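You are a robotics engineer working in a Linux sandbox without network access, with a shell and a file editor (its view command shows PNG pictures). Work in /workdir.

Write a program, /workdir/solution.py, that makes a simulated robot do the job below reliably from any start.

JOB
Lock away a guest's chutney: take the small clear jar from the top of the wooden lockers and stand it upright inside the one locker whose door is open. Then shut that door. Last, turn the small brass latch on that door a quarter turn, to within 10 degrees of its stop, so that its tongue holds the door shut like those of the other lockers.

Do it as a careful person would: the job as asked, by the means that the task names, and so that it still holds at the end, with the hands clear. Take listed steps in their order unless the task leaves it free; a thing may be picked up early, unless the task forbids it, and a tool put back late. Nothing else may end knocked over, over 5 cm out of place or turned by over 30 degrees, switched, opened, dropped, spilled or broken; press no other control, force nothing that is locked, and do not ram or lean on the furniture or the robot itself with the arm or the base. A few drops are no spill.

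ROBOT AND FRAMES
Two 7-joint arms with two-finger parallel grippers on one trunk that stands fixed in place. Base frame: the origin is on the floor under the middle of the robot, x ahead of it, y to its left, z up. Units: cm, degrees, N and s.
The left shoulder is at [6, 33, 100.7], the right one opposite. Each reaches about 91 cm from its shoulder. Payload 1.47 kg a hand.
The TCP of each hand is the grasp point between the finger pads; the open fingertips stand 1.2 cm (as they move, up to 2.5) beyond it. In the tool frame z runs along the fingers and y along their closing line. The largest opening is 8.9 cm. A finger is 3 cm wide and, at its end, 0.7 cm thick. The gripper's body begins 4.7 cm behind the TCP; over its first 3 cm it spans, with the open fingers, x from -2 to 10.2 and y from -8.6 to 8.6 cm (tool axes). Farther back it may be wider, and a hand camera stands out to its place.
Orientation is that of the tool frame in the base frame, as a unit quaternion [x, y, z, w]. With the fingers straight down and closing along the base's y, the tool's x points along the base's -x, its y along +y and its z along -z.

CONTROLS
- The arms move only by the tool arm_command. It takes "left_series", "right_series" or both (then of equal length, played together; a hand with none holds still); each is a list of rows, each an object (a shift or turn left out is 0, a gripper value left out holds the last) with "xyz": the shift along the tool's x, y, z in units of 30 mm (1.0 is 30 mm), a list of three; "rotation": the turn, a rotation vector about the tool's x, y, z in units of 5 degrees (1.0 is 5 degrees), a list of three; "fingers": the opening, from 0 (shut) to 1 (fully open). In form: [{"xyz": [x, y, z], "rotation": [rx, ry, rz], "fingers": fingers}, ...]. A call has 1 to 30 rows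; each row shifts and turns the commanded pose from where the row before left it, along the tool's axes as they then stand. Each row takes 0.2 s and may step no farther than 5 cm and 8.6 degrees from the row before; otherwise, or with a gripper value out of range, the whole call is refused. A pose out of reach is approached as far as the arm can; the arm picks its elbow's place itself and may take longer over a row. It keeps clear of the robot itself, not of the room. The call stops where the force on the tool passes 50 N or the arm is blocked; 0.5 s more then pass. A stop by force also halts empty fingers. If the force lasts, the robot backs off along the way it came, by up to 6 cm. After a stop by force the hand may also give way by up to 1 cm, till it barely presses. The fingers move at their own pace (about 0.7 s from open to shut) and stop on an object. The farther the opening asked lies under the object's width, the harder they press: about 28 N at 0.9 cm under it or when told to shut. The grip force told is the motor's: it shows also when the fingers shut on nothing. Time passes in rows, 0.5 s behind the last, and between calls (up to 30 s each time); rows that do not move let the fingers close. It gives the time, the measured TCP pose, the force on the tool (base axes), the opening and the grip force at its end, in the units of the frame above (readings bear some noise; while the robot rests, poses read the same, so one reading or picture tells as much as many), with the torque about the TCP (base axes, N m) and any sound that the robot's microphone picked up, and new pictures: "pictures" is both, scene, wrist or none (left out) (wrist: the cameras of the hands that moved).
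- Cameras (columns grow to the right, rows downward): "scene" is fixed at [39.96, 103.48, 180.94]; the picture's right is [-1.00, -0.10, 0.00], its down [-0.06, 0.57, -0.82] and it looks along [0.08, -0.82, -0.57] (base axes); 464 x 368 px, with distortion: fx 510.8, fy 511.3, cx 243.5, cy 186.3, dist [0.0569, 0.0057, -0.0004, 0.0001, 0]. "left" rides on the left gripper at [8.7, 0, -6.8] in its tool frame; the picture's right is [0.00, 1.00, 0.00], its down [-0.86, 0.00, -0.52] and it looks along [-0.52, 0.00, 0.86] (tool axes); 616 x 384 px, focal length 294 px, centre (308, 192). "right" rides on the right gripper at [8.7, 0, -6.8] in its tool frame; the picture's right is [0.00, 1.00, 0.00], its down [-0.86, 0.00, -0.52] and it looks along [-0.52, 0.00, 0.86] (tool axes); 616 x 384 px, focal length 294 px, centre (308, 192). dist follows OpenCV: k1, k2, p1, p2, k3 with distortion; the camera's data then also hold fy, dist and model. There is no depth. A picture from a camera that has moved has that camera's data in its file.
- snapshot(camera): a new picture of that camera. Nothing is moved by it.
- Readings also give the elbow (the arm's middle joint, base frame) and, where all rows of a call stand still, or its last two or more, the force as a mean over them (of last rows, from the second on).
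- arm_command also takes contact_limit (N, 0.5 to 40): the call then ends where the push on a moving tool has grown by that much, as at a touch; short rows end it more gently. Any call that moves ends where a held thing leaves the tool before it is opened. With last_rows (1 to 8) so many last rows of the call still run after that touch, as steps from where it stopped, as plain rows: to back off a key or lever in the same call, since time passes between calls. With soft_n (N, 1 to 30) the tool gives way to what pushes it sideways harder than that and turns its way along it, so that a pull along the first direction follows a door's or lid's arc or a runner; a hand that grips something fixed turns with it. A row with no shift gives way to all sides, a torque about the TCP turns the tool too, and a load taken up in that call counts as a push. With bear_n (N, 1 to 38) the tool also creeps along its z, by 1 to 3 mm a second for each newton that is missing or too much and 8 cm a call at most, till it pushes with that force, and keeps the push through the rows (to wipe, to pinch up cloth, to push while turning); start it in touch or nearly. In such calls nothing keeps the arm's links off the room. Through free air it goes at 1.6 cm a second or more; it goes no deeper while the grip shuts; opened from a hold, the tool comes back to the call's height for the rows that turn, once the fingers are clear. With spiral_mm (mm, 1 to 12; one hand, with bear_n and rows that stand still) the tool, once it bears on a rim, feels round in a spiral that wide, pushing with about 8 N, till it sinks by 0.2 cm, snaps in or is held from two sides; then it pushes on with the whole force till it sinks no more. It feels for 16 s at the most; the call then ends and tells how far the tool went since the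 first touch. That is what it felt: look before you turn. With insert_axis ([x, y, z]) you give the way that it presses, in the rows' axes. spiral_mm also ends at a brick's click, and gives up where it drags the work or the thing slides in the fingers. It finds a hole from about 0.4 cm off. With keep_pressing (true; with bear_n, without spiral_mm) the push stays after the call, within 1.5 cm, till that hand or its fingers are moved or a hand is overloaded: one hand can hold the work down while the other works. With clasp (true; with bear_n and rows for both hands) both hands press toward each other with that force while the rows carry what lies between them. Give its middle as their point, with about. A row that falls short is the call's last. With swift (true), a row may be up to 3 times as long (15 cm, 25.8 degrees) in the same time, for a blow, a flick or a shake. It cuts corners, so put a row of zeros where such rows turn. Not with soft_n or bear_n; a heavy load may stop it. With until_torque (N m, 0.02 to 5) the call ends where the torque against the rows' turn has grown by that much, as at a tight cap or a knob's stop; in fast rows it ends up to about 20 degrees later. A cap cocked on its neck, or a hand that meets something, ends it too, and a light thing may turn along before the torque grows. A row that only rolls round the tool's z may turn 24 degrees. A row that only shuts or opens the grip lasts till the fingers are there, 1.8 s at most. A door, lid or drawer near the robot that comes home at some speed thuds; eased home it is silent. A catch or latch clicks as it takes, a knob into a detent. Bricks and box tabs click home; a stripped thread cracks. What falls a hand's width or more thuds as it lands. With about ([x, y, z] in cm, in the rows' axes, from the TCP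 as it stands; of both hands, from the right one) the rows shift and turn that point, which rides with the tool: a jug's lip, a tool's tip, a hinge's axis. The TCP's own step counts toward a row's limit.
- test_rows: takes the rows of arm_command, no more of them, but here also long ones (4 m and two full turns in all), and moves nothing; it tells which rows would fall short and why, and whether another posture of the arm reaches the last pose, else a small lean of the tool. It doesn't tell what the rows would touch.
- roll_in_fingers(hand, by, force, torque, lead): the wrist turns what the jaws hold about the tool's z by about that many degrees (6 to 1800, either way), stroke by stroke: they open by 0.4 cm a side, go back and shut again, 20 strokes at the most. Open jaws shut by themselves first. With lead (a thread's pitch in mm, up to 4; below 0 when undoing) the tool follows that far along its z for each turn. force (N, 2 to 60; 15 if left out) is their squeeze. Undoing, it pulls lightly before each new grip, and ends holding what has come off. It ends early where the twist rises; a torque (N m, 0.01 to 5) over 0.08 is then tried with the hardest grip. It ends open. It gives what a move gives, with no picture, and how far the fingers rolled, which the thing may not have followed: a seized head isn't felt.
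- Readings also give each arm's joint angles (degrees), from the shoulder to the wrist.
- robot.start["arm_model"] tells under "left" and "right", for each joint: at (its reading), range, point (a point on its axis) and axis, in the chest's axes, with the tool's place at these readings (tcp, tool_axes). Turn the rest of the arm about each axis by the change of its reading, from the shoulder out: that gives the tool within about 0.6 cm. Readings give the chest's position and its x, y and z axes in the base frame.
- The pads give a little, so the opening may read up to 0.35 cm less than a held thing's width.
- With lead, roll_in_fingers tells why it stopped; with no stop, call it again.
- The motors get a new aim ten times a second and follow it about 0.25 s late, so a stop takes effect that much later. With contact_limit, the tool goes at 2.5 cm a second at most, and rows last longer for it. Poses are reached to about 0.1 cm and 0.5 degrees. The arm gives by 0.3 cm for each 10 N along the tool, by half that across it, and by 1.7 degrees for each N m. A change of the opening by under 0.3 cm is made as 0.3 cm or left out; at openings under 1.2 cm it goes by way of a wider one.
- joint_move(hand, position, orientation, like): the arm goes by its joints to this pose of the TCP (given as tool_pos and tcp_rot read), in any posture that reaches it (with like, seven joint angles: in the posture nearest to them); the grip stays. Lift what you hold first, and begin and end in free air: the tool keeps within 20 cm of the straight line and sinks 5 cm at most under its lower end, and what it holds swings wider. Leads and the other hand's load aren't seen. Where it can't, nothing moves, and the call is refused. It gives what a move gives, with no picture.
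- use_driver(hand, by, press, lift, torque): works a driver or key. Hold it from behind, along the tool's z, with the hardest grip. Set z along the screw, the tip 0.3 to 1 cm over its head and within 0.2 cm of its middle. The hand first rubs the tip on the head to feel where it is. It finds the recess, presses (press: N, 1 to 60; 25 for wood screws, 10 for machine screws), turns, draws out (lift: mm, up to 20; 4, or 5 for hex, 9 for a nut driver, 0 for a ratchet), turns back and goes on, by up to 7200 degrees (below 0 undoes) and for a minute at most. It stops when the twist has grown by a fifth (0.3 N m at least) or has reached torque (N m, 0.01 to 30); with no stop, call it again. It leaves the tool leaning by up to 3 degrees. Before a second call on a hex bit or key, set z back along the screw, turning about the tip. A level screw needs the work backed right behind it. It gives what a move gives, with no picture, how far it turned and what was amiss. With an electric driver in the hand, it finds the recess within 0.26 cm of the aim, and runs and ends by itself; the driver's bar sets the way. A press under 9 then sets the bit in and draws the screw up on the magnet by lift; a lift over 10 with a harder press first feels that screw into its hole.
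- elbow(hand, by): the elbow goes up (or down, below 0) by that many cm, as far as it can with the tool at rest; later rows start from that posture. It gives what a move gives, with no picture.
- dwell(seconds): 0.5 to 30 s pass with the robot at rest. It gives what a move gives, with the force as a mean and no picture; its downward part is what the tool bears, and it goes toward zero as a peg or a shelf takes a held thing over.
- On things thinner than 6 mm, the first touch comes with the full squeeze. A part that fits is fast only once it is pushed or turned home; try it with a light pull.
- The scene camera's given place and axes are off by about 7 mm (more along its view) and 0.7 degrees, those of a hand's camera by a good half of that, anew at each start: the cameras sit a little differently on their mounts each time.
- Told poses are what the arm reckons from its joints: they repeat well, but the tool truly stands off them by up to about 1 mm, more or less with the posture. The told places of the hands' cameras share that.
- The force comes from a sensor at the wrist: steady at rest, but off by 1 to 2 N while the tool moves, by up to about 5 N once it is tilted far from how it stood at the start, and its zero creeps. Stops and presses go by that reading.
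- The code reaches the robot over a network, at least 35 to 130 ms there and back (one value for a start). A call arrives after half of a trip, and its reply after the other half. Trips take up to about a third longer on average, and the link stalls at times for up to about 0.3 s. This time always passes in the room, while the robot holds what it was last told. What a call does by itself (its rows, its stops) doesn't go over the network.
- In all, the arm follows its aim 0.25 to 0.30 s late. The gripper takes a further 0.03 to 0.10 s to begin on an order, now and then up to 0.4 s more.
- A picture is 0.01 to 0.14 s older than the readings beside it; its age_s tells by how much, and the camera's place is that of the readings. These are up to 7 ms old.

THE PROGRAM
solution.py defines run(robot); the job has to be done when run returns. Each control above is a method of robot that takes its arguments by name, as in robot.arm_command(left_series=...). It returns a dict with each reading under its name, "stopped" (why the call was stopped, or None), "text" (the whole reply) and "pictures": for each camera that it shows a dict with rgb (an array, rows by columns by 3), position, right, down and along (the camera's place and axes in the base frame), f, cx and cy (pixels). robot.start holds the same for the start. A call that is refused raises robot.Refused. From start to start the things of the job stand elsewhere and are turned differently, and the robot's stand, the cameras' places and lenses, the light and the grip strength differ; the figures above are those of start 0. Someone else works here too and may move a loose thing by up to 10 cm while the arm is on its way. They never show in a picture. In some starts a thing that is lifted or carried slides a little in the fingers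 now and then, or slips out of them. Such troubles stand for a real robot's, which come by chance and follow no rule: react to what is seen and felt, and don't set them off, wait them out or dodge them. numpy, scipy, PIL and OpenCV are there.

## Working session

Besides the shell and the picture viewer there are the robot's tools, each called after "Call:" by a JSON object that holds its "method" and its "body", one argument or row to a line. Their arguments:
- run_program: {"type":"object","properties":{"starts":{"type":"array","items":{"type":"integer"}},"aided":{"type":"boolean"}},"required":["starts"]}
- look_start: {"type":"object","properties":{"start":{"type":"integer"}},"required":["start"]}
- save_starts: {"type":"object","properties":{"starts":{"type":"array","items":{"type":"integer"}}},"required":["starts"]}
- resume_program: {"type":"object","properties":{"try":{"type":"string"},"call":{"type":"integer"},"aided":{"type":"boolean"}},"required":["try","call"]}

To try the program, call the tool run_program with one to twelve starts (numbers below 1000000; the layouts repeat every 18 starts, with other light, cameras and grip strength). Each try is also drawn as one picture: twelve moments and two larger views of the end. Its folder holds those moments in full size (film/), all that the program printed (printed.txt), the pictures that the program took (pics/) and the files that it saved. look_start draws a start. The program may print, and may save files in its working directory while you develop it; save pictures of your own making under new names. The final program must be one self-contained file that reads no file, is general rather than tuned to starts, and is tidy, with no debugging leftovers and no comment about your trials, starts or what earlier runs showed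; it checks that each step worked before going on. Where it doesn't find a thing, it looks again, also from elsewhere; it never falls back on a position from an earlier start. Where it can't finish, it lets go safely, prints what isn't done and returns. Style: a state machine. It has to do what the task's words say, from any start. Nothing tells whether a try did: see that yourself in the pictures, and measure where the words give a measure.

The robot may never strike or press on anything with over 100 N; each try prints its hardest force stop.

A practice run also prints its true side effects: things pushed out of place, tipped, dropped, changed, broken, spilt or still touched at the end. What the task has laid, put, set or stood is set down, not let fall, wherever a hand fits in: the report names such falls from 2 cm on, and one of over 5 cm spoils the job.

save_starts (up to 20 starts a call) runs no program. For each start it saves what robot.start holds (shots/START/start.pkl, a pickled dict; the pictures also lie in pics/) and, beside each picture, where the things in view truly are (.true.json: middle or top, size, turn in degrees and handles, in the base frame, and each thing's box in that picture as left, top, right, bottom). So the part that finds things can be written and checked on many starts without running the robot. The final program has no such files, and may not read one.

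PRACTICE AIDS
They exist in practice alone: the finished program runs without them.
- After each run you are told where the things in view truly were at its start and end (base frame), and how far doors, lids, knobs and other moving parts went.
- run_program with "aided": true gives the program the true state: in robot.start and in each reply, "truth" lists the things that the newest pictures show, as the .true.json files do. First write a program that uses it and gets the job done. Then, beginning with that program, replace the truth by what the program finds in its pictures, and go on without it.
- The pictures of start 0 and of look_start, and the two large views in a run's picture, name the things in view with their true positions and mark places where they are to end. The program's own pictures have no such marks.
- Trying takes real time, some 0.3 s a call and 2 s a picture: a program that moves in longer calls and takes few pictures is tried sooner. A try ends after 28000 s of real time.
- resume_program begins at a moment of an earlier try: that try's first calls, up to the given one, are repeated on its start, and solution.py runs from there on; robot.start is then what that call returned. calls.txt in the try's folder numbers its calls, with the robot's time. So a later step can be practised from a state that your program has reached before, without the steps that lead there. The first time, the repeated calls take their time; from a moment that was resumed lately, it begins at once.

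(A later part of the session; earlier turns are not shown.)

Call:
{"method": "run_program", "body": {
  "starts": [12,14,17,1,3,6,7,16],
  "aided": true
}}

```text
start 12: the program ran to its end; ended at 178 s after 126 calls; force stops 0; side effects: none; picture: runs/013_start12/film.png
truly, at the start (base frame, cm): chutney jar middle [19.8, -78.6, 110.5], turned 71.0 degrees; room one locker door middle [50.7, -42.5, 88.8], turned to 85.0 degrees (shut 0.0, open 95.0); room one locker latch middle [50.3, -30.5, 92.3], turned to 90.0 degrees (shut 0.0, open 90.0); room five drawer middle [-0.7, -74.1, 123.0], slid to 0.0 (shut 0.0, open 8.9); room three drawer middle [-0.7, -74.1, 131.7], slid to 0.0 (shut 0.0, open 8.9); jackfruit tin middle [30.4, -71.8, 111.1], turned -90.0 degrees; room seven drawer middle [-0.7, -74.1, 114.3], slid to 0.0 (shut 0.0, open 8.9); room one drawer middle [-0.7, -74.1, 140.4], slid to 0.0 (shut 0.0, open 8.9); room two locker door middle [8.2, -58.2, 88.8], turned to 0.0 degrees (shut 0.0, open 95.0); room six drawer middle [-20.9, -74.1, 123.0], slid to 0.0 (shut 0.0, open 8.9); room four drawer middle [-20.9, -74.1, 131.7], slid to 0.0 (shut 0.0, open 8.9); room eight drawer middle [-20.9, -74.1, 114.3], slid to 0.0 (shut 0.0, open 8.9); room two drawer middle [-20.9, -74.1, 140.4], slid to 0.0 (shut 0.0, open 8.9)
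truly, at the end (base frame, cm): room one locker door middle [38.2, -58.2, 88.8], turned to 0.0 degrees (shut 0.0, open 95.0); room one locker latch middle [25.9, -57.6, 92.6], turned to -0.0 degrees (shut 0.0, open 90.0)
truly, parts that move: room one locker door turns from 0 (shut) to 95 (open) degrees: 85 at the start, -0 to 85 on the way, 0 at the end; room one locker latch turns from 0 (shut) to 90 (open) degrees: 90 at the start, -0 to 90 on the way, -0 at the end; room five drawer slides from 0 (shut) to 89 (open) mm: 0 at the start, 0 to 0 on the way, 0 at the end; room three drawer slides from 0 (shut) to 89 (open) mm: 0 at the start, 0 to 0 on the way, 0 at the end; room seven drawer slides from 0 (shut) to 89 (open) mm: 0 at the start, 0 to 0 on the way, 0 at the end; room one drawer slides from 0 (shut) to 89 (open) mm: 0 at the start, 0 to 0 on the way, 0 at the end; room two locker door turns from 0 (shut) to 95 (open) degrees: 0 at the start, 0 to 0 on the way, 0 at the end; room six drawer slides from 0 (shut) to 89 (open) mm: 0 at the start, 0 to 0 on the way, 0 at the end
Lockers at (53.0, -57.2), turned -90.1; door 1 is open by 85.
Jar at [ 21.6 -33. ] on the lockers.
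Jar at [10.4 -7.1] on the lockers.
Jar upright at [ 11.3 -13.6] in the locker.
Done: the jar is locked away.

start 14: the program ran to its end; ended at 156 s after 114 calls; force stops 0; side effects: none; picture: runs/013_start14/film.png
truly, at the start (base frame, cm): chutney jar middle [63.4, -16.6, 110.5], turned 72.0 degrees; room one locker top [71.8, 3.0, 73.6], turned 0.0 degrees; room one locker door middle [42.5, 15.7, 88.8], turned to 85.0 degrees (shut 0.0, open 95.0); room one locker latch middle [30.5, 15.3, 92.3], turned to 90.0 degrees (shut 0.0, open 90.0)
truly, at the end (base frame, cm): chutney jar middle [71.5, 1.4, 78.5], turned 88.0 degrees; room one locker top [71.8, 3.0, 73.6], turned 0.0 degrees; room one locker door middle [58.2, 3.2, 88.8], turned to 0.0 degrees (shut 0.0, open 95.0); room one locker latch middle [57.6, -9.1, 92.6], turned to 0.0 degrees (shut 0.0, open 90.0)
truly, parts that move: room one locker door turns from 0 (shut) to 95 (open) degrees: 85 at the start, -0 to 85 on the way, 0 at the end; room one locker latch turns from 0 (shut) to 90 (open) degrees: 90 at the start, 0 to 90 on the way, 0 at the end; room four drawer slides from 0 (shut) to 89 (open) mm: 0 at the start, 0 to 0 on the way, 0 at the end; room six drawer slides from 0 (shut) to 89 (open) mm: 0 at the start, 0 to 0 on the way, 0 at the end; room three drawer slides from 0 (shut) to 89 (open) mm: 0 at the start, 0 to 0 on the way, 0 at the end; room five drawer slides from 0 (shut) to 89 (open) mm: 0 at the start, 0 to 0 on the way, 0 at the end; room eight drawer slides from 0 (shut) to 89 (open) mm: 0 at the start, 0 to 0 on the way, 0 at the end; room one drawer slides from 0 (shut) to 89 (open) mm: 0 at the start, 0 to 0 on the way, 0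 at the end
Lockers at (56.9, 18.1), turned 0.3; door 1 is open by 85.
Jar at [  6.2 -35. ] on the lockers.
Jar upright at [ 14.5 -16.9] in the locker.
Done: the jar is locked away.

start 17: the program ran to its end; ended at 206 s after 139 calls; force stops 0; side effects: spice jar tipped; spice jar on the floor; spice jar was dropped, not set down; chutney jar was let fall 89 cm into its place; picture: runs/013_start17/film.png
truly, at the start (base frame, cm): chutney jar middle [81.2, 10.8, 110.5], turned 124.0 degrees; room one locker top [71.8, 3.0, 73.6], turned 0.0 degrees; room one locker door middle [42.5, 15.7, 88.8], turned to 85.0 degrees (shut 0.0, open 95.0); room one locker latch middle [30.5, 15.3, 92.3], turned to 90.0 degrees (shut 0.0, open 90.0); jackfruit tin middle [71.8, 15.4, 111.1], turned 0.0 degrees; room two locker door middle [58.2, -26.8, 88.8], turned to 0.0 degrees (shut 0.0, open 95.0); room five drawer middle [74.1, -35.7, 123.0], slid to 0.0 (shut 0.0, open 8.9); room three drawer middle [74.1, -35.7, 131.7], slid to 0.0 (shut 0.0, open 8.9); room seven drawer middle [74.1, -35.7, 114.3], slid to 0.0 (shut 0.0, open 8.9)
truly, at the end (base frame, cm): chutney jar middle [-3.1, -32.5, 4.9], turned -45.0 degrees; room one locker door middle [58.2, 3.2, 88.8], turned to 0.0 degrees (shut 0.0, open 95.0); room one locker latch middle [57.6, -9.1, 92.6], turned to -0.0 degrees (shut 0.0, open 90.0)
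truly, parts that move: room one locker door turns from 0 (shut) to 95 (open) degrees: 85 at the start, -0 to 85 on the way, 0 at the end; room one locker latch turns from 0 (shut) to 90 (open) degrees: 90 at the start, -0 to 90 on the way, -0 at the end; room two locker door turns from 0 (shut) to 95 (open) degrees: 0 at the start, 0 to 0 on the way, 0 at the end; room five drawer slides from 0 (shut) to 89 (open) mm: 0 at the start, 0 to 0 on the way, 0 at the end; room three drawer slides from 0 (shut) to 89 (open) mm: 0 at the start, 0 to 0 on the way, 0 at the end; room seven drawer slides from 0 (shut) to 89 (open) mm: 0 at the start, 0 to 0 on the way, 0 at the end; room one drawer slides from 0 (shut) to 89 (open) mm: 0 at the start, 0 to 0 on the way, 0 at the end; room two locker latch turns from 0 (shut) to 90 (open) degrees: 0 at the start, 0 to 0 on the way, 0 at the end
Lockers at (57.2, 17.9), turned -0.2; door 1 is open by 85.
Jar at [23.8 -7. ] on the lockers.
Jar at [ 13.1 -26.8] on the lockers.
Setback in trying to carry the jar: it is no longer in the hand.
Jar upright at [ 12.2 -14.7] in the locker.
Setback in trying to turn the latch: the fingers met something on their way to its wing.
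Done: the jar is locked away.

start 1: the program ran to its end; ended at 167 s after 127 calls; force stops 0; side effects: none; picture: runs/013_start1/film.png
truly, at the start (base frame, cm): chutney jar middle [79.8, -6.7, 110.5], turned 20.0 degrees; room one locker top [71.8, 3.0, 73.6], turned 0.0 degrees; room one locker door middle [42.5, 15.7, 88.8], turned to 85.0 degrees (shut 0.0, open 95.0); room one locker latch middle [30.5, 15.3, 92.3], turned to 90.0 degrees (shut 0.0, open 90.0); jackfruit tin middle [68.4, 9.0, 111.1], turned 0.0 degrees; room two locker door middle [58.2, -26.8, 88.8], turned to 0.0 degrees (shut 0.0, open 95.0); room five drawer middle [74.1, -35.7, 123.0], slid to 0.0 (shut 0.0, open 8.9); room three drawer middle [74.1, -35.7, 131.7], slid to 0.0 (shut 0.0, open 8.9); room seven drawer middle [74.1, -35.7, 114.3], slid to 0.0 (shut 0.0, open 8.9)
truly, at the end (base frame, cm): room one locker door middle [58.2, 3.2, 88.8], turned to 0.0 degrees (shut 0.0, open 95.0); room one locker latch middle [57.5, -9.1, 92.6], turned to 0.0 degrees (shut 0.0, open 90.0)
truly, parts that move: room one locker door turns from 0 (shut) to 95 (open) degrees: 85 at the start, -0 to 85 on the way, 0 at the end; room one locker latch turns from 0 (shut) to 90 (open) degrees: 90 at the start, -0 to 90 on the way, 0 at the end; room two locker door turns from 0 (shut) to 95 (open) degrees: 0 at the start, 0 to 0 on the way, 0 at the end; room five drawer slides from 0 (shut) to 89 (open) mm: 0 at the start, 0 to 0 on the way, 0 at the end; room three drawer slides from 0 (shut) to 89 (open) mm: 0 at the start, 0 to 0 on the way, 0 at the end; room seven drawer slides from 0 (shut) to 89 (open) mm: 0 at the start, 0 to 0 on the way, 0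 at the end; room one drawer slides from 0 (shut) to 89 (open) mm: 0 at the start, 0 to 0 on the way, 0 at the end; room two locker latch turns from 0 (shut) to 90 (open) degrees: 0 at the start, 0 to 0 on the way, 0 at the end
Lockers at (57.2, 17.9), turned -0.1; door 1 is open by 85.
Jar at [ 22.8 -24.6] on the lockers.
Setback in trying to take the jar: it isn't where it was.
Jar at [ 15.1 -30.6] on the lockers.
Jar upright at [ 12.2 -12.7] in the locker.
Done: the jar is locked away.

start 3: the program ran to its end; ended at 171 s after 121 calls; force stops 0; side effects: none; picture: runs/013_start3/film.png
truly, at the start (base frame, cm): chutney jar middle [62.5, -30.7, 110.5], turned 1.0 degrees; room one locker top [77.6, -16.8, 73.6], turned -45.0 degrees; room one locker door middle [65.9, 12.9, 88.8], turned to 85.0 degrees (shut 0.0, open 95.0); room one locker latch middle [57.2, 21.0, 92.3], turned to 90.0 degrees (shut 0.0, open 90.0); room four drawer middle [37.6, -60.1, 131.7], slid to 0.0 (shut 0.0, open 8.9); room six drawer middle [37.6, -60.1, 123.0], slid to 0.0 (shut 0.0, open 8.9); room two drawer middle [37.6, -60.1, 140.4], slid to 0.0 (shut 0.0, open 8.9); room eight drawer middle [37.6, -60.1, 114.3], slid to 0.0 (shut 0.0, open 8.9); room eight key middle [39.6, -62.1, 113.4], turned -135.0 degrees; room three drawer middle [51.9, -45.8, 131.7], slid to 0.0 (shut 0.0, open 8.9); room five drawer middle [51.9, -45.8, 123.0], slid to 0.0 (shut 0.0, open 8.9); room three locker latch middle [16.6, -57.7, 92.6], turned to 0.0 degrees (shut 0.0, open 90.0); room one drawer middle [51.9, -45.8, 140.4], slid to 0.0 (shut 0.0, open 8.9); room seven drawer middle [51.9, -45.8, 114.3], slid to 0.0 (shut 0.0, open 8.9); room three locker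 door middle [25.7, -49.5, 88.8], turned to 0.0 degrees (shut 0.0, open 95.0); room seven key middle [53.9, -47.8, 113.4], turned -135.0 degrees
truly, at the end (base frame, cm): chutney jar middle [79.2, -13.9, 78.5], turned 29.0 degrees; room one locker top [77.6, -16.8, 73.6], turned -45.0 degrees; room one locker door middle [68.1, -7.1, 88.8], turned to 0.0 degrees (shut 0.0, open 95.0); room one locker latch middle [59.0, -15.3, 92.6], turned to -0.0 degrees (shut 0.0, open 90.0); room two drawer middle [37.6, -60.1, 140.4], slid to 0.0 (shut 0.0, open 8.9); room four drawer middle [37.6, -60.1, 131.7], slid to 0.0 (shut 0.0, open 8.9); room six drawer middle [37.6, -60.1, 123.0], slid to 0.0 (shut 0.0, open 8.9); room eight drawer middle [37.6, -60.1, 114.3], slid to 0.0 (shut 0.0, open 8.9)
truly, parts that move: room one locker door turns from 0 (shut) to 95 (open) degrees: 85 at the start, -0 to 85 on the way, 0 at the end; room one locker latch turns from 0 (shut) to 90 (open) degrees: 90 at the start, -0 to 90 on the way, -0 at the end; room four drawer slides from 0 (shut) to 89 (open) mm: 0 at the start, 0 to 0 on the way, 0 at the end; room six drawer slides from 0 (shut) to 89 (open) mm: 0 at the start, 0 to 0 on the way, 0 at the end; room two drawer slides from 0 (shut) to 89 (open) mm: 0 at the start, 0 to 0 on the way, 0 at the end; room eight drawer slides from 0 (shut) to 89 (open) mm: 0 at the start, 0 to 0 on the way, 0 at the end; room three drawer slides from 0 (shut) to 89 (open) mm: 0 at the start, 0 to 0 on the way, 0 at the end; room five drawer slides from 0 (shut) to 89 (open) mm: 0 at the start, 0 to 0 on the way, 0 at the end
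Lockers at (77.8, 4.1), turned -45.1; door 1 is open by 85.
Jar at [ 13.8 -35.7] on the lockers.
Jar upright at [ 14.1 -11.9] in the locker.
Done: the jar is locked away.

start 6: the program ran to its end; ended at 150 s after 106 calls; force stops 0; side effects: none; picture: runs/013_start6/film.png
truly, at the start (base frame, cm): chutney jar middle [76.0, -9.1, 110.5], turned -12.0 degrees; room one locker top [66.8, -2.0, 73.6], turned 0.0 degrees; room one locker door middle [37.5, 10.7, 88.8], turned to 85.0 degrees (shut 0.0, open 95.0); room one locker latch middle [25.5, 10.3, 92.3], turned to 90.0 degrees (shut 0.0, open 90.0); jackfruit tin middle [62.9, 4.0, 111.1], turned 0.0 degrees; room five drawer middle [69.1, -40.7, 123.0], slid to 0.0 (shut 0.0, open 8.9); room three drawer middle [69.1, -40.7, 131.7], slid to 0.0 (shut 0.0, open 8.9); room two locker door middle [53.2, -31.8, 88.8], turned to 0.0 degrees (shut 0.0, open 95.0); room seven drawer middle [69.1, -40.7, 114.3], slid to 0.0 (shut 0.0, open 8.9); room one drawer middle [69.1, -40.7, 140.4], slid to 0.0 (shut 0.0, open 8.9)
truly, at the end (base frame, cm): room one locker door middle [53.2, -1.8, 88.8], turned to 0.0 degrees (shut 0.0, open 95.0); room one locker latch middle [52.6, -14.1, 92.6], turned to -0.0 degrees (shut 0.0, open 90.0); room one drawer middle [69.1, -40.7, 140.4], slid to 0.0 (shut 0.0, open 8.9); room two drawer middle [69.1, -60.9, 140.4], slid to 0.0 (shut 0.0, open 8.9); room three drawer middle [69.1, -40.7, 131.7], slid to 0.0 (shut 0.0, open 8.9); room four drawer middle [69.1, -60.9, 131.7], slid to 0.0 (shut 0.0, open 8.9)
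truly, parts that move: room one locker door turns from 0 (shut) to 95 (open) degrees: 85 at the start, -0 to 85 on the way, 0 at the end; room one locker latch turns from 0 (shut) to 90 (open) degrees: 90 at the start, -0 to 90 on the way, -0 at the end; room five drawer slides from 0 (shut) to 89 (open) mm: 0 at the start, 0 to 0 on the way, 0 at the end; room three drawer slides from 0 (shut) to 89 (open) mm: 0 at the start, 0 to 0 on the way, 0 at the end; room two locker door turns from 0 (shut) to 95 (open) degrees: 0 at the start, 0 to 0 on the way, 0 at the end; room seven drawer slides from 0 (shut) to 89 (open) mm: 0 at the start, 0 to 0 on the way, 0 at the end; room one drawer slides from 0 (shut) to 89 (open) mm: 0 at the start, 0 to 0 on the way, 0 at the end; room two locker latch turns from 0 (shut) to 90 (open) degrees: 0 at the start, 0 to 0 on the way, 0 at the end
Lockers at (51.9, 13.1), turned 0.3; door 1 is open by 86.
Jar at [ 23.6 -22. ] on the lockers.
Jar upright at [ 10.7 -15.8] in the locker.
Done: the jar is locked away.

start 7: the program ran to its end; ended at 172 s after 130 calls; force stops 0; side effects: none; picture: runs/013_start7/film.png
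truly, at the start (base frame, cm): chutney jar middle [66.7, -38.7, 110.5], turned -49.0 degrees; room one locker top [77.6, -23.9, 73.6], turned -45.0 degrees; room one locker door middle [65.9, 5.8, 88.8], turned to 85.0 degrees (shut 0.0, open 95.0); room one locker latch middle [57.2, 14.0, 92.3], turned to 90.0 degrees (shut 0.0, open 90.0); room six drawer middle [37.6, -67.2, 123.0], slid to 0.0 (shut 0.0, open 8.9); room four drawer middle [37.6, -67.2, 131.7], slid to 0.0 (shut 0.0, open 8.9); room eight drawer middle [37.6, -67.2, 114.3], slid to 0.0 (shut 0.0, open 8.9); room two drawer middle [37.6, -67.2, 140.4], slid to 0.0 (shut 0.0, open 8.9); room five drawer middle [51.9, -52.9, 123.0], slid to 0.0 (shut 0.0, open 8.9); room three drawer middle [51.9, -52.9, 131.7], slid to 0.0 (shut 0.0, open 8.9); room seven drawer middle [51.9, -52.9, 114.3], slid to 0.0 (shut 0.0, open 8.9); room one drawer middle [51.9, -52.9, 140.4], slid to 0.0 (shut 0.0, open 8.9); room three locker latch middle [16.6, -64.8, 92.6], turned to 0.0 degrees (shut 0.0, open 90.0); room three locker door middle [25.7, -56.6, 88.8], turned to 0.0 degrees (shut 0.0, open 95.0); room two locker latch middle [37.8, -43.6, 92.6], turned to 0.0 degrees (shut 0.0, open 90.0)
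truly, at the end (base frame, cm): room one locker door middle [68.1, -14.2, 88.8], turned to -0.0 degrees (shut 0.0, open 95.0); room one locker latch middle [59.0, -22.4, 92.6], turned to 0.0 degrees (shut 0.0, open 90.0); room two drawer middle [37.6, -67.2, 140.4], slid to 0.0 (shut 0.0, open 8.9); room four drawer middle [37.6, -67.2, 131.7], slid to 0.0 (shut 0.0, open 8.9); room six drawer middle [37.6, -67.2, 123.0], slid to 0.0 (shut 0.0, open 8.9); room eight drawer middle [37.6, -67.2, 114.3], slid to 0.0 (shut 0.0, open 8.9)
truly, parts that move: room one locker door turns from 0 (shut) to 95 (open) degrees: 85 at the start, -0 to 85 on the way, -0 at the end; room one locker latch turns from 0 (shut) to 90 (open) degrees: 90 at the start, -0 to 90 on the way, 0 at the end; room six drawer slides from 0 (shut) to 89 (open) mm: 0 at the start, 0 to 0 on the way, 0 at the end; room four drawer slides from 0 (shut) to 89 (open) mm: 0 at the start, 0 to 0 on the way, 0 at the end; room eight drawer slides from 0 (shut) to 89 (open) mm: 0 at the start, 0 to 0 on the way, 0 at the end; room two drawer slides from 0 (shut) to 89 (open) mm: 0 at the start, 0 to 0 on the way, 0 at the end; room five drawer slides from 0 (shut) to 89 (open) mm: 0 at the start, 0 to 0 on the way, 0 at the end; room three drawer slides from 0 (shut) to 89 (open) mm: 0 at the start, 0 to 0 on the way, 0 at the end
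Lockers at (78.0, -3.0), turned -45.1; door 1 is open by 85.
Jar at [ 17.3 -33.4] on the lockers.
Setback in trying to carry the jar: it has slid down 3.0 cm in the fingers.
Jar at [ 17.8 -33. ] on the lockers.
Jar upright at [ 12.7 -14.8] in the locker.
Done: the jar is locked away.

start 16: the program ran to its end; ended at 213 s after 150 calls; force stops 0; side effects: none; picture: runs/013_start16/film.png
truly, at the start (base frame, cm): chutney jar middle [74.0, -0.2, 110.5], turned 152.0 degrees; room one locker top [71.8, 3.0, 73.6], turned 0.0 degrees; room one locker door middle [42.5, 15.7, 88.8], turned to 85.0 degrees (shut 0.0, open 95.0); room one locker latch middle [30.5, 15.3, 92.3], turned to 90.0 degrees (shut 0.0, open 90.0); jackfruit tin middle [68.5, 9.0, 111.1], turned 0.0 degrees; room two locker door middle [58.2, -26.8, 88.8], turned to 0.0 degrees (shut 0.0, open 95.0); room five drawer middle [74.1, -35.7, 123.0], slid to 0.0 (shut 0.0, open 8.9); room three drawer middle [74.1, -35.7, 131.7], slid to 0.0 (shut 0.0, open 8.9); room seven drawer middle [74.1, -35.7, 114.3], slid to 0.0 (shut 0.0, open 8.9)
truly, at the end (base frame, cm): room one locker door middle [58.2, 3.2, 88.8], turned to -0.0 degrees (shut 0.0, open 95.0); room one locker latch middle [57.6, -9.1, 92.6], turned to 0.0 degrees (shut 0.0, open 90.0)
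truly, parts that move: room one locker door turns from 0 (shut) to 95 (open) degrees: 85 at the start, -0 to 85 on the way, -0 at the end; room one locker latch turns from 0 (shut) to 90 (open) degrees: 90 at the start, -0 to 90 on the way, 0 at the end; room two locker door turns from 0 (shut) to 95 (open) degrees: 0 at the start, 0 to 0 on the way, 0 at the end; room five drawer slides from 0 (shut) to 89 (open) mm: 0 at the start, 0 to 0 on the way, 0 at the end; room three drawer slides from 0 (shut) to 89 (open) mm: 0 at the start, 0 to 0 on the way, 0 at the end; room seven drawer slides from 0 (shut) to 89 (open) mm: 0 at the start, 0 to 0 on the way, 0 at the end; room one drawer slides from 0 (shut) to 89 (open) mm: 0 at the start, 0 to 0 on the way, 0 at the end; room two locker latch turns from 0 (shut) to 90 (open) degrees: 0 at the start, 0 to 0 on the way, 0 at the end
Lockers at (57.2, 18.0), turned 0.0; door 1 is open by 85.
Jar at [ 16.8 -18.3] on the lockers.
Setback in trying to carry the jar: the right hand ended 17.6 cm short (stopped in row 5 (right hand): the held thing left the tool; the commanded pose is now the measured one).
Jar at [ 11.8 -22.8] on the lockers.
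Jar upright at [ 13.7 -13.4] in the locker.
Setback in trying to turn the latch: it is turned by 27 degrees only.
Done: the jar is locked away.
```

```bash
cd /workdir; for s in 17 16 7; do echo "#### $s"; cat runs/013_start$s/dbg.txt | cut -c1-150; done; for s in 12 14 1 3 6; do echo "#### $s"; grep "hold" runs/013_start$s/dbg.txt | cut -c1-150; done
```

```text
#### 17
== survey call 1 t 0.0
Lockers at (57.2, 17.9), turned -0.2; door 1 is open by 85.
== seek call 1 t 0.0
Jar at [23.8 -7. ] on the lockers.
== fetch call 1 t 0.0
   plan left [-22.22  45.13   0.    13.   -26.85   0.34] [ 59.51  22.57 -61.5   73.1   37.68  53.72 -25.69] 12.7 1.3
== carry call 24 t 31.8
   hold [ 23.46  -6.73 117.95] [ 0.15  0.01 -0.26] 0.71 5.19
   hold [ 22.03  -6.64 119.14] [ 0.18 -0.   -0.23] 0.67 5.19
   hold [ 12.55 -26.68 118.91] [ 0.17 -0.02 -0.27] 0.69 5.19
   hold [ 12.61 -26.6  118.71] [ 0.14 -0.04 -0.26] 0.65 5.19
== set_down call 32 t 38.1
   hold [ 12.61 -26.6  118.71] [ 0.15 -0.05 -0.3 ] 0.67 5.19
   STOPPED 33 arm_command stopped in row 15 (left hand): the force on the tool changed by as much as was asked; the commanded pose now l 42.2
   hold [ 12.64 -26.69 115.61] [ 0.18  0.01 -0.26] 0.69 5.19
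== seek call 38 t 45.8
Jar at [ 13.1 -26.8] on the lockers.
== fetch call 38 t 45.8
   plan left [-1.49 27.89  8.56 12.65  0.09  0.    0.63  0.53] [ 93.69  13.39 -52.61  88.56 -44.6   42.49  67.46] 6.1 2.2
== carry call 57 t 69.8
   hold [ 12.51 -26.9  112.96] [ 0.11  0.12 -0.04] 0.96 6.16
   hold [  9.59 -26.67 113.01] [ 0.09  0.08 -0.04] 0.87 6.16
   hold [ -7.06 -16.29 112.95] [ 0.05  0.03 -0.01] 0.93 6.16
   hold [ -7.11 -16.21  83.04] [ 0.04  0.1  -0.06] 0.93 6.16
Setback in trying to carry the jar: it is no longer in the hand.
== seek call 69 t 81.1
Jar upright at [ 12.2 -14.7] in the locker.
== shut call 71 t 81.1
   plan left [19.57 10.49 10.4  37.51 25.5  16.22] [  56.42  -28.15  -68.5   126.78 -150.2   -62.71   64.78] 3.8 3.8
   STOPPED 84 arm_command stopped in row 12 (left hand): the force on the tool changed by as much as was asked; the commanded pose now l 114.4
== latch call 86 t 116.3
   plan left [-0.07  0.84  7.  ] [  49.84   26.92   18.24  124.14 -114.77   84.8   -30.68] 5.5 3.2
   STOPPED 95 arm_command stopped in row 8 (left hand): the force on the tool changed by as much as was asked; the commanded pose now li 131.5
Setback in trying to turn the latch: the fingers met something on their way to its wing.
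   SOUND heard thud, thud, thud
== shut call 100 t 136.8
   plan left [  22.43   56.32    0.39   10.     14.59 -180.  ] [ 53.04  -1.48   8.64 130.9  -96.21  59.04 -52.46] 1.2 4.2
   STOPPED 103 arm_command stopped in row 20 (left hand): the force on the tool changed by as much as was asked; the commanded pose now l 150.3
== latch call 105 t 152.2
   plan left [0.02 0.97 7.  ] [  43.98   27.85   24.59  124.37 -116.36   87.06  -31.69] 4.9 3.2
   STOPPED 127 arm_command stopped in row 5 (left hand): the torque grew by the amount asked; the commanded pose is now the measured one 186.9
== clear call 131 t 191.0
Done: the jar is locked away.
#### 16
== survey call 1 t 0.0
Lockers at (57.2, 18.0), turned 0.0; door 1 is open by 85.
== seek call 1 t 0.0
Jar at [ 16.8 -18.3] on the lockers.
== fetch call 1 t 0.0
   plan right [52.46 27.04  5.69 15.42 -0.99  1.   -0.85  0.76] [ 34.14   3.32 -22.6   95.45  60.39  43.01 -72.32] 6.9 2.2
== carry call 23 t 26.2
   hold [ 16.28 -18.38 112.45] [-0.12  0.18  0.17] 0.83 6.12
   hold [ 14.5  -20.85 114.28] [-0.12  0.1   0.06] 0.86 6.12
   STOPPED 27 arm_command stopped in row 5 (right hand): the held thing left the tool; the commanded pose is now the measured one 30.9
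Setback in trying to carry the jar: the right hand ended 17.6 cm short (stopped in row 5 (right hand): the held thing left the tool; the commanded pos
== seek call 31 t 35.9
Jar at [ 11.8 -22.8] on the lockers.
== fetch call 33 t 35.9
   plan right [45.34 31.52 13.59 13.67  1.08  1.53 -0.34  0.95] [ 22.78 -10.58  -8.35 109.69  45.83  36.04 -58.43] 5.8 2.2
== carry call 49 t 55.0
   hold [ 11.41 -23.22 113.55] [-0.08  0.2   0.12] 0.98 6.12
   hold [  9.34 -25.28 114.99] [-0.04  0.18  0.09] 0.95 6.12
   hold [ -7.05 -30.99 115.16] [-0.01  0.23  0.16] 0.95 6.12
   hold [ -6.85 -16.24  83.49] [-0.02  0.21  0.11] 0.88 6.12
   hold [ 13.08 -13.77  81.52] [0.   0.19 0.11] 0.9 6.12
== set_down call 59 t 65.8
   hold [ 13.08 -13.77  81.52] [0.   0.19 0.08] 0.93 6.12
   STOPPED 60 arm_command stopped in row 16 (right hand): the force on the tool changed by as much as was asked; the commanded pose now  69.8
   hold [ 13.07 -13.75  78.42] [0.01 0.17 0.12] 0.95 6.12
== seek call 67 t 75.9
Jar upright at [ 13.7 -13.4] in the locker.
== shut call 67 t 75.9
   plan left [20.69 -3.76 -3.48 31.36 31.28 -9.76] [ 50.74 -63.07 -58.96 144.68   8.37  68.21 -73.78] 4.3 4.1
   STOPPED 85 arm_command stopped in row 11 (left hand): the force on the tool changed by as much as was asked; the commanded pose now l 115.2
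== latch call 87 t 117.0
   plan left [-0.14  0.31  6.98] [ 83.48  55.48 -16.55 103.    79.72 -71.79 -19.06] 4.3 3.2
   STOPPED 101 arm_command stopped in row 3 (left hand): the torque grew by the amount asked; the commanded pose is now the measured one 138.8
Setback in trying to turn the latch: it is turned by 27 degrees only.
== shut call 108 t 144.3
   plan left [ 22.47 -46.37  -4.82  21.18  10.07 -25.97] [ 84.81  23.58 -16.24 124.84  76.77 -63.02  -4.08] 1.3 4.2
   STOPPED 112 arm_command stopped in row 19 (left hand): the force on the tool changed by as much as was asked; the commanded pose now l 158.3
== latch call 114 t 159.9
   plan left [0.13 0.   7.  ] [ 84.88  55.54 -18.13 103.2   80.69 -70.52 -19.  ] 3.8 3.2
   STOPPED 136 arm_command stopped in row 3 (left hand): the torque grew by the amount asked; the commanded pose is now the measured one 194.5
== clear call 140 t 198.3
Done: the jar is locked away.
#### 7
== survey call 1 t 0.0
Lockers at (78.0, -3.0), turned -45.1; door 1 is open by 85.
== seek call 1 t 0.0
Jar at [ 17.3 -33.4] on the lockers.
== fetch call 1 t 0.0
   plan right [-9.93 21.35  9.18 15.44  2.25  1.66  0.31  0.5 ] [-68.22 -33.71  72.86 104.64 -34.07  56.08  78.73] 7.2 2.2
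== carry call 25 t 29.2
   hold [ 16.83 -32.95 112.69] [ 0.2   0.19 -3.04] 0.84 6.12
Setback in trying to carry the jar: it has slid down 3.0 cm in the fingers.
   hold [ 16.83 -32.95 112.69] [ 0.2   0.17 -3.04] 0.8 6.12
   hold [ 16.83 -32.95 112.69] [ 0.2   0.17 -3.04] 0.84 6.12
   STOPPED 29 arm_command stopped in row 3 (right hand): the force on the tool changed by as much as was asked; the commanded pose now l 31.8
   hold [ 16.82 -32.98 112.69] [ 0.22  0.2  -3.05] 0.86 6.12
== seek call 35 t 38.2
Jar at [ 17.8 -33. ] on the lockers.
== fetch call 37 t 38.2
   plan right [-11.25  29.26   6.58  12.92  -0.12   0.41   0.3    0.76] [-72.84 -17.64  84.8   95.12 -42.15  68.37  81.32] 5.4 2.2
== carry call 51 t 51.7
   hold [ 17.02 -32.81 113.22] [ 0.14  0.21 -0.04] 0.91 6.16
   hold [ 14.12 -32.27 113.53] [ 0.1   0.17 -0.01] 0.89 6.16
   hold [ -7.14 -25.95 113.63] [ 0.08  0.16 -0.07] 0.93 6.16
   hold [ -7.14 -16.14  83.17] [-0.01  0.18 -0.16] 0.93 6.12
   hold [ 12.33 -15.05  81.12] [-0.03  0.17 -0.64] 0.8 6.12
== set_down call 61 t 61.1
   hold [ 12.33 -15.05  81.12] [-0.05  0.18 -0.64] 0.93 6.12
   STOPPED 62 arm_command stopped in row 12 (right hand): the force on the tool changed by as much as was asked; the commanded pose now  64.3
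   hold [ 12.3  -15.    78.85] [-0.07  0.22 -0.69] 0.85 6.12
== seek call 69 t 70.7
Jar upright at [ 12.7 -14.8] in the locker.
== shut call 69 t 70.7
   plan left [ 25.74  22.08 -11.21  10.    10.    31.17] [ -49.54   74.55   79.25   67.15    8.3    91.53 -125.06] 2.9 3.9
   STOPPED 89 arm_command stopped in row 14 (left hand): the force on the tool changed by as much as was asked; the commanded pose now l 112.3
== latch call 91 t 114.1
   plan left [0.06 0.23 7.  ] [  7.96  64.37  50.33 117.08  -7.14 -73.55 -42.33] 4.7 3.2
   STOPPED 116 arm_command stopped in row 4 (left hand): the torque grew by the amount asked; the commanded pose is now the measured one 152.2
== clear call 120 t 156.1
Done: the jar is locked away.
#### 12
   hold [ 21.01 -32.86 118.41] [ 0.03  0.04 -0.01] 0.62 5.2
   hold [ 19.46 -32.86 129.53] [ 0.07  0.03 -0.02] 0.62 5.2
   hold [  9.99  -7.03 129.54] [ 0.03  0.12 -0.03] 0.69 5.2
   hold [ 10.    -6.8  118.44] [ 0.05  0.07 -0.02] 0.81 5.2
   hold [ 10.    -6.8  118.44] [ 0.05  0.06 -0.01] 0.77 5.2
   hold [  9.99  -6.86 115.37] [ 0.02  0.03 -0.03] 0.67 5.2
   hold [  9.86  -6.8  113.13] [ 0.03 -0.    0.01] 0.92 6.15
   hold [  7.14  -5.78 115.81] [-0.01  0.04  0.01] 0.96 6.15
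   hold [ -7.11 -15.05 115.8 ] [ 0.01  0.12 -0.06] 0.81 6.15
   hold [ -7.39 -15.5   83.12] [ 0.07  0.1  -0.09] 0.88 6.15
   hold [ 10.66 -13.85  81.04] [-0.    0.06 -0.08] 0.9 6.15
   hold [ 10.66 -13.85  81.04] [-0.    0.04 -0.05] 0.85 6.15
   hold [ 10.68 -13.87  78.05] [-0.03  0.11 -0.04] 0.88 6.15
#### 14
   hold [  5.61 -34.68 112.68] [-0.06 -0.12 -0.15] 0.94 6.16
   hold [  2.89 -33.77 112.85] [-0.09 -0.12 -0.13] 0.88 6.16
   hold [ -7.13 -24.15 112.98] [-0.14 -0.05 -0.16] 0.9 6.16
   hold [ -7.01 -16.21  82.67] [-0.15 -0.16 -0.15] 0.9 6.16
   hold [ 13.94 -16.91  80.7 ] [-0.14 -0.09 -0.15] 0.86 6.16
   hold [ 13.94 -16.91  80.7 ] [-0.15 -0.09 -0.13] 0.86 6.16
   hold [ 13.92 -16.77  77.74] [-0.14 -0.13 -0.18] 0.92 6.16
#### 1
   hold [ 14.47 -30.59 112.71] [-0.11 -0.01  0.08] 0.96 6.15
   hold [ 11.48 -30.66 113.68] [-0.13  0.03  0.06] 0.94 6.15
   hold [ -7.09 -18.84 113.78] [-0.11 -0.04  0.06] 0.94 6.15
   hold [ -7.19 -15.02  82.64] [-0.08 -0.01  0.06] 0.88 6.15
   hold [ 11.52 -12.78  80.64] [-0.06 -0.06  0.06] 0.92 6.15
   hold [ 11.52 -12.78  80.64] [ 0.   -0.13  0.07] 1.0 6.15
   hold [ 11.66 -12.79  77.65] [-0.09 -0.06  0.06] 1.0 6.15
#### 3
   hold [ 13.43 -35.49 112.6 ] [ 0.03 -0.13  0.01] 0.96 6.16
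   hold [ 10.42 -34.8  113.02] [ 0.05 -0.13 -0.01] 0.94 6.16
   hold [ -7.01 -17.06 113.02] [ 0.09 -0.16  0.02] 0.9 6.16
   hold [ -7.11 -14.52  82.62] [ 0.13 -0.15 -0.02] 0.92 6.16
   hold [ 13.26 -12.02  80.56] [ 0.2  -0.19 -0.02] 0.88 6.16
   hold [ 13.26 -12.02  80.56] [ 0.17 -0.18 -0.03] 0.84 6.16
   hold [ 13.26 -11.95  77.74] [ 0.12 -0.13  0.02] 0.88 6.16
#### 6
   hold [ 23.35 -22.66 113.83] [ 0.06 -0.1  -0.04] 1.0 6.16
   hold [ 20.37 -22.99 113.95] [ 0.05 -0.11 -0.07] 1.0 6.16
   hold [ -7.11 -26.71 113.91] [ 0.08 -0.12 -0.05] 0.89 6.16
   hold [ -6.95 -17.4   83.88] [ 0.05 -0.07 -0.06] 0.91 6.16
   hold [ 10.11 -15.79  81.82] [ 0.06 -0.08 -0.09] 0.79 6.16
   hold [ 10.11 -15.79  81.82] [ 0.06 -0.08 -0.1 ] 0.79 6.16
   hold [ 10.14 -15.79  78.84] [ 0.05 -0.13 -0.1 ] 0.85 6.16
```

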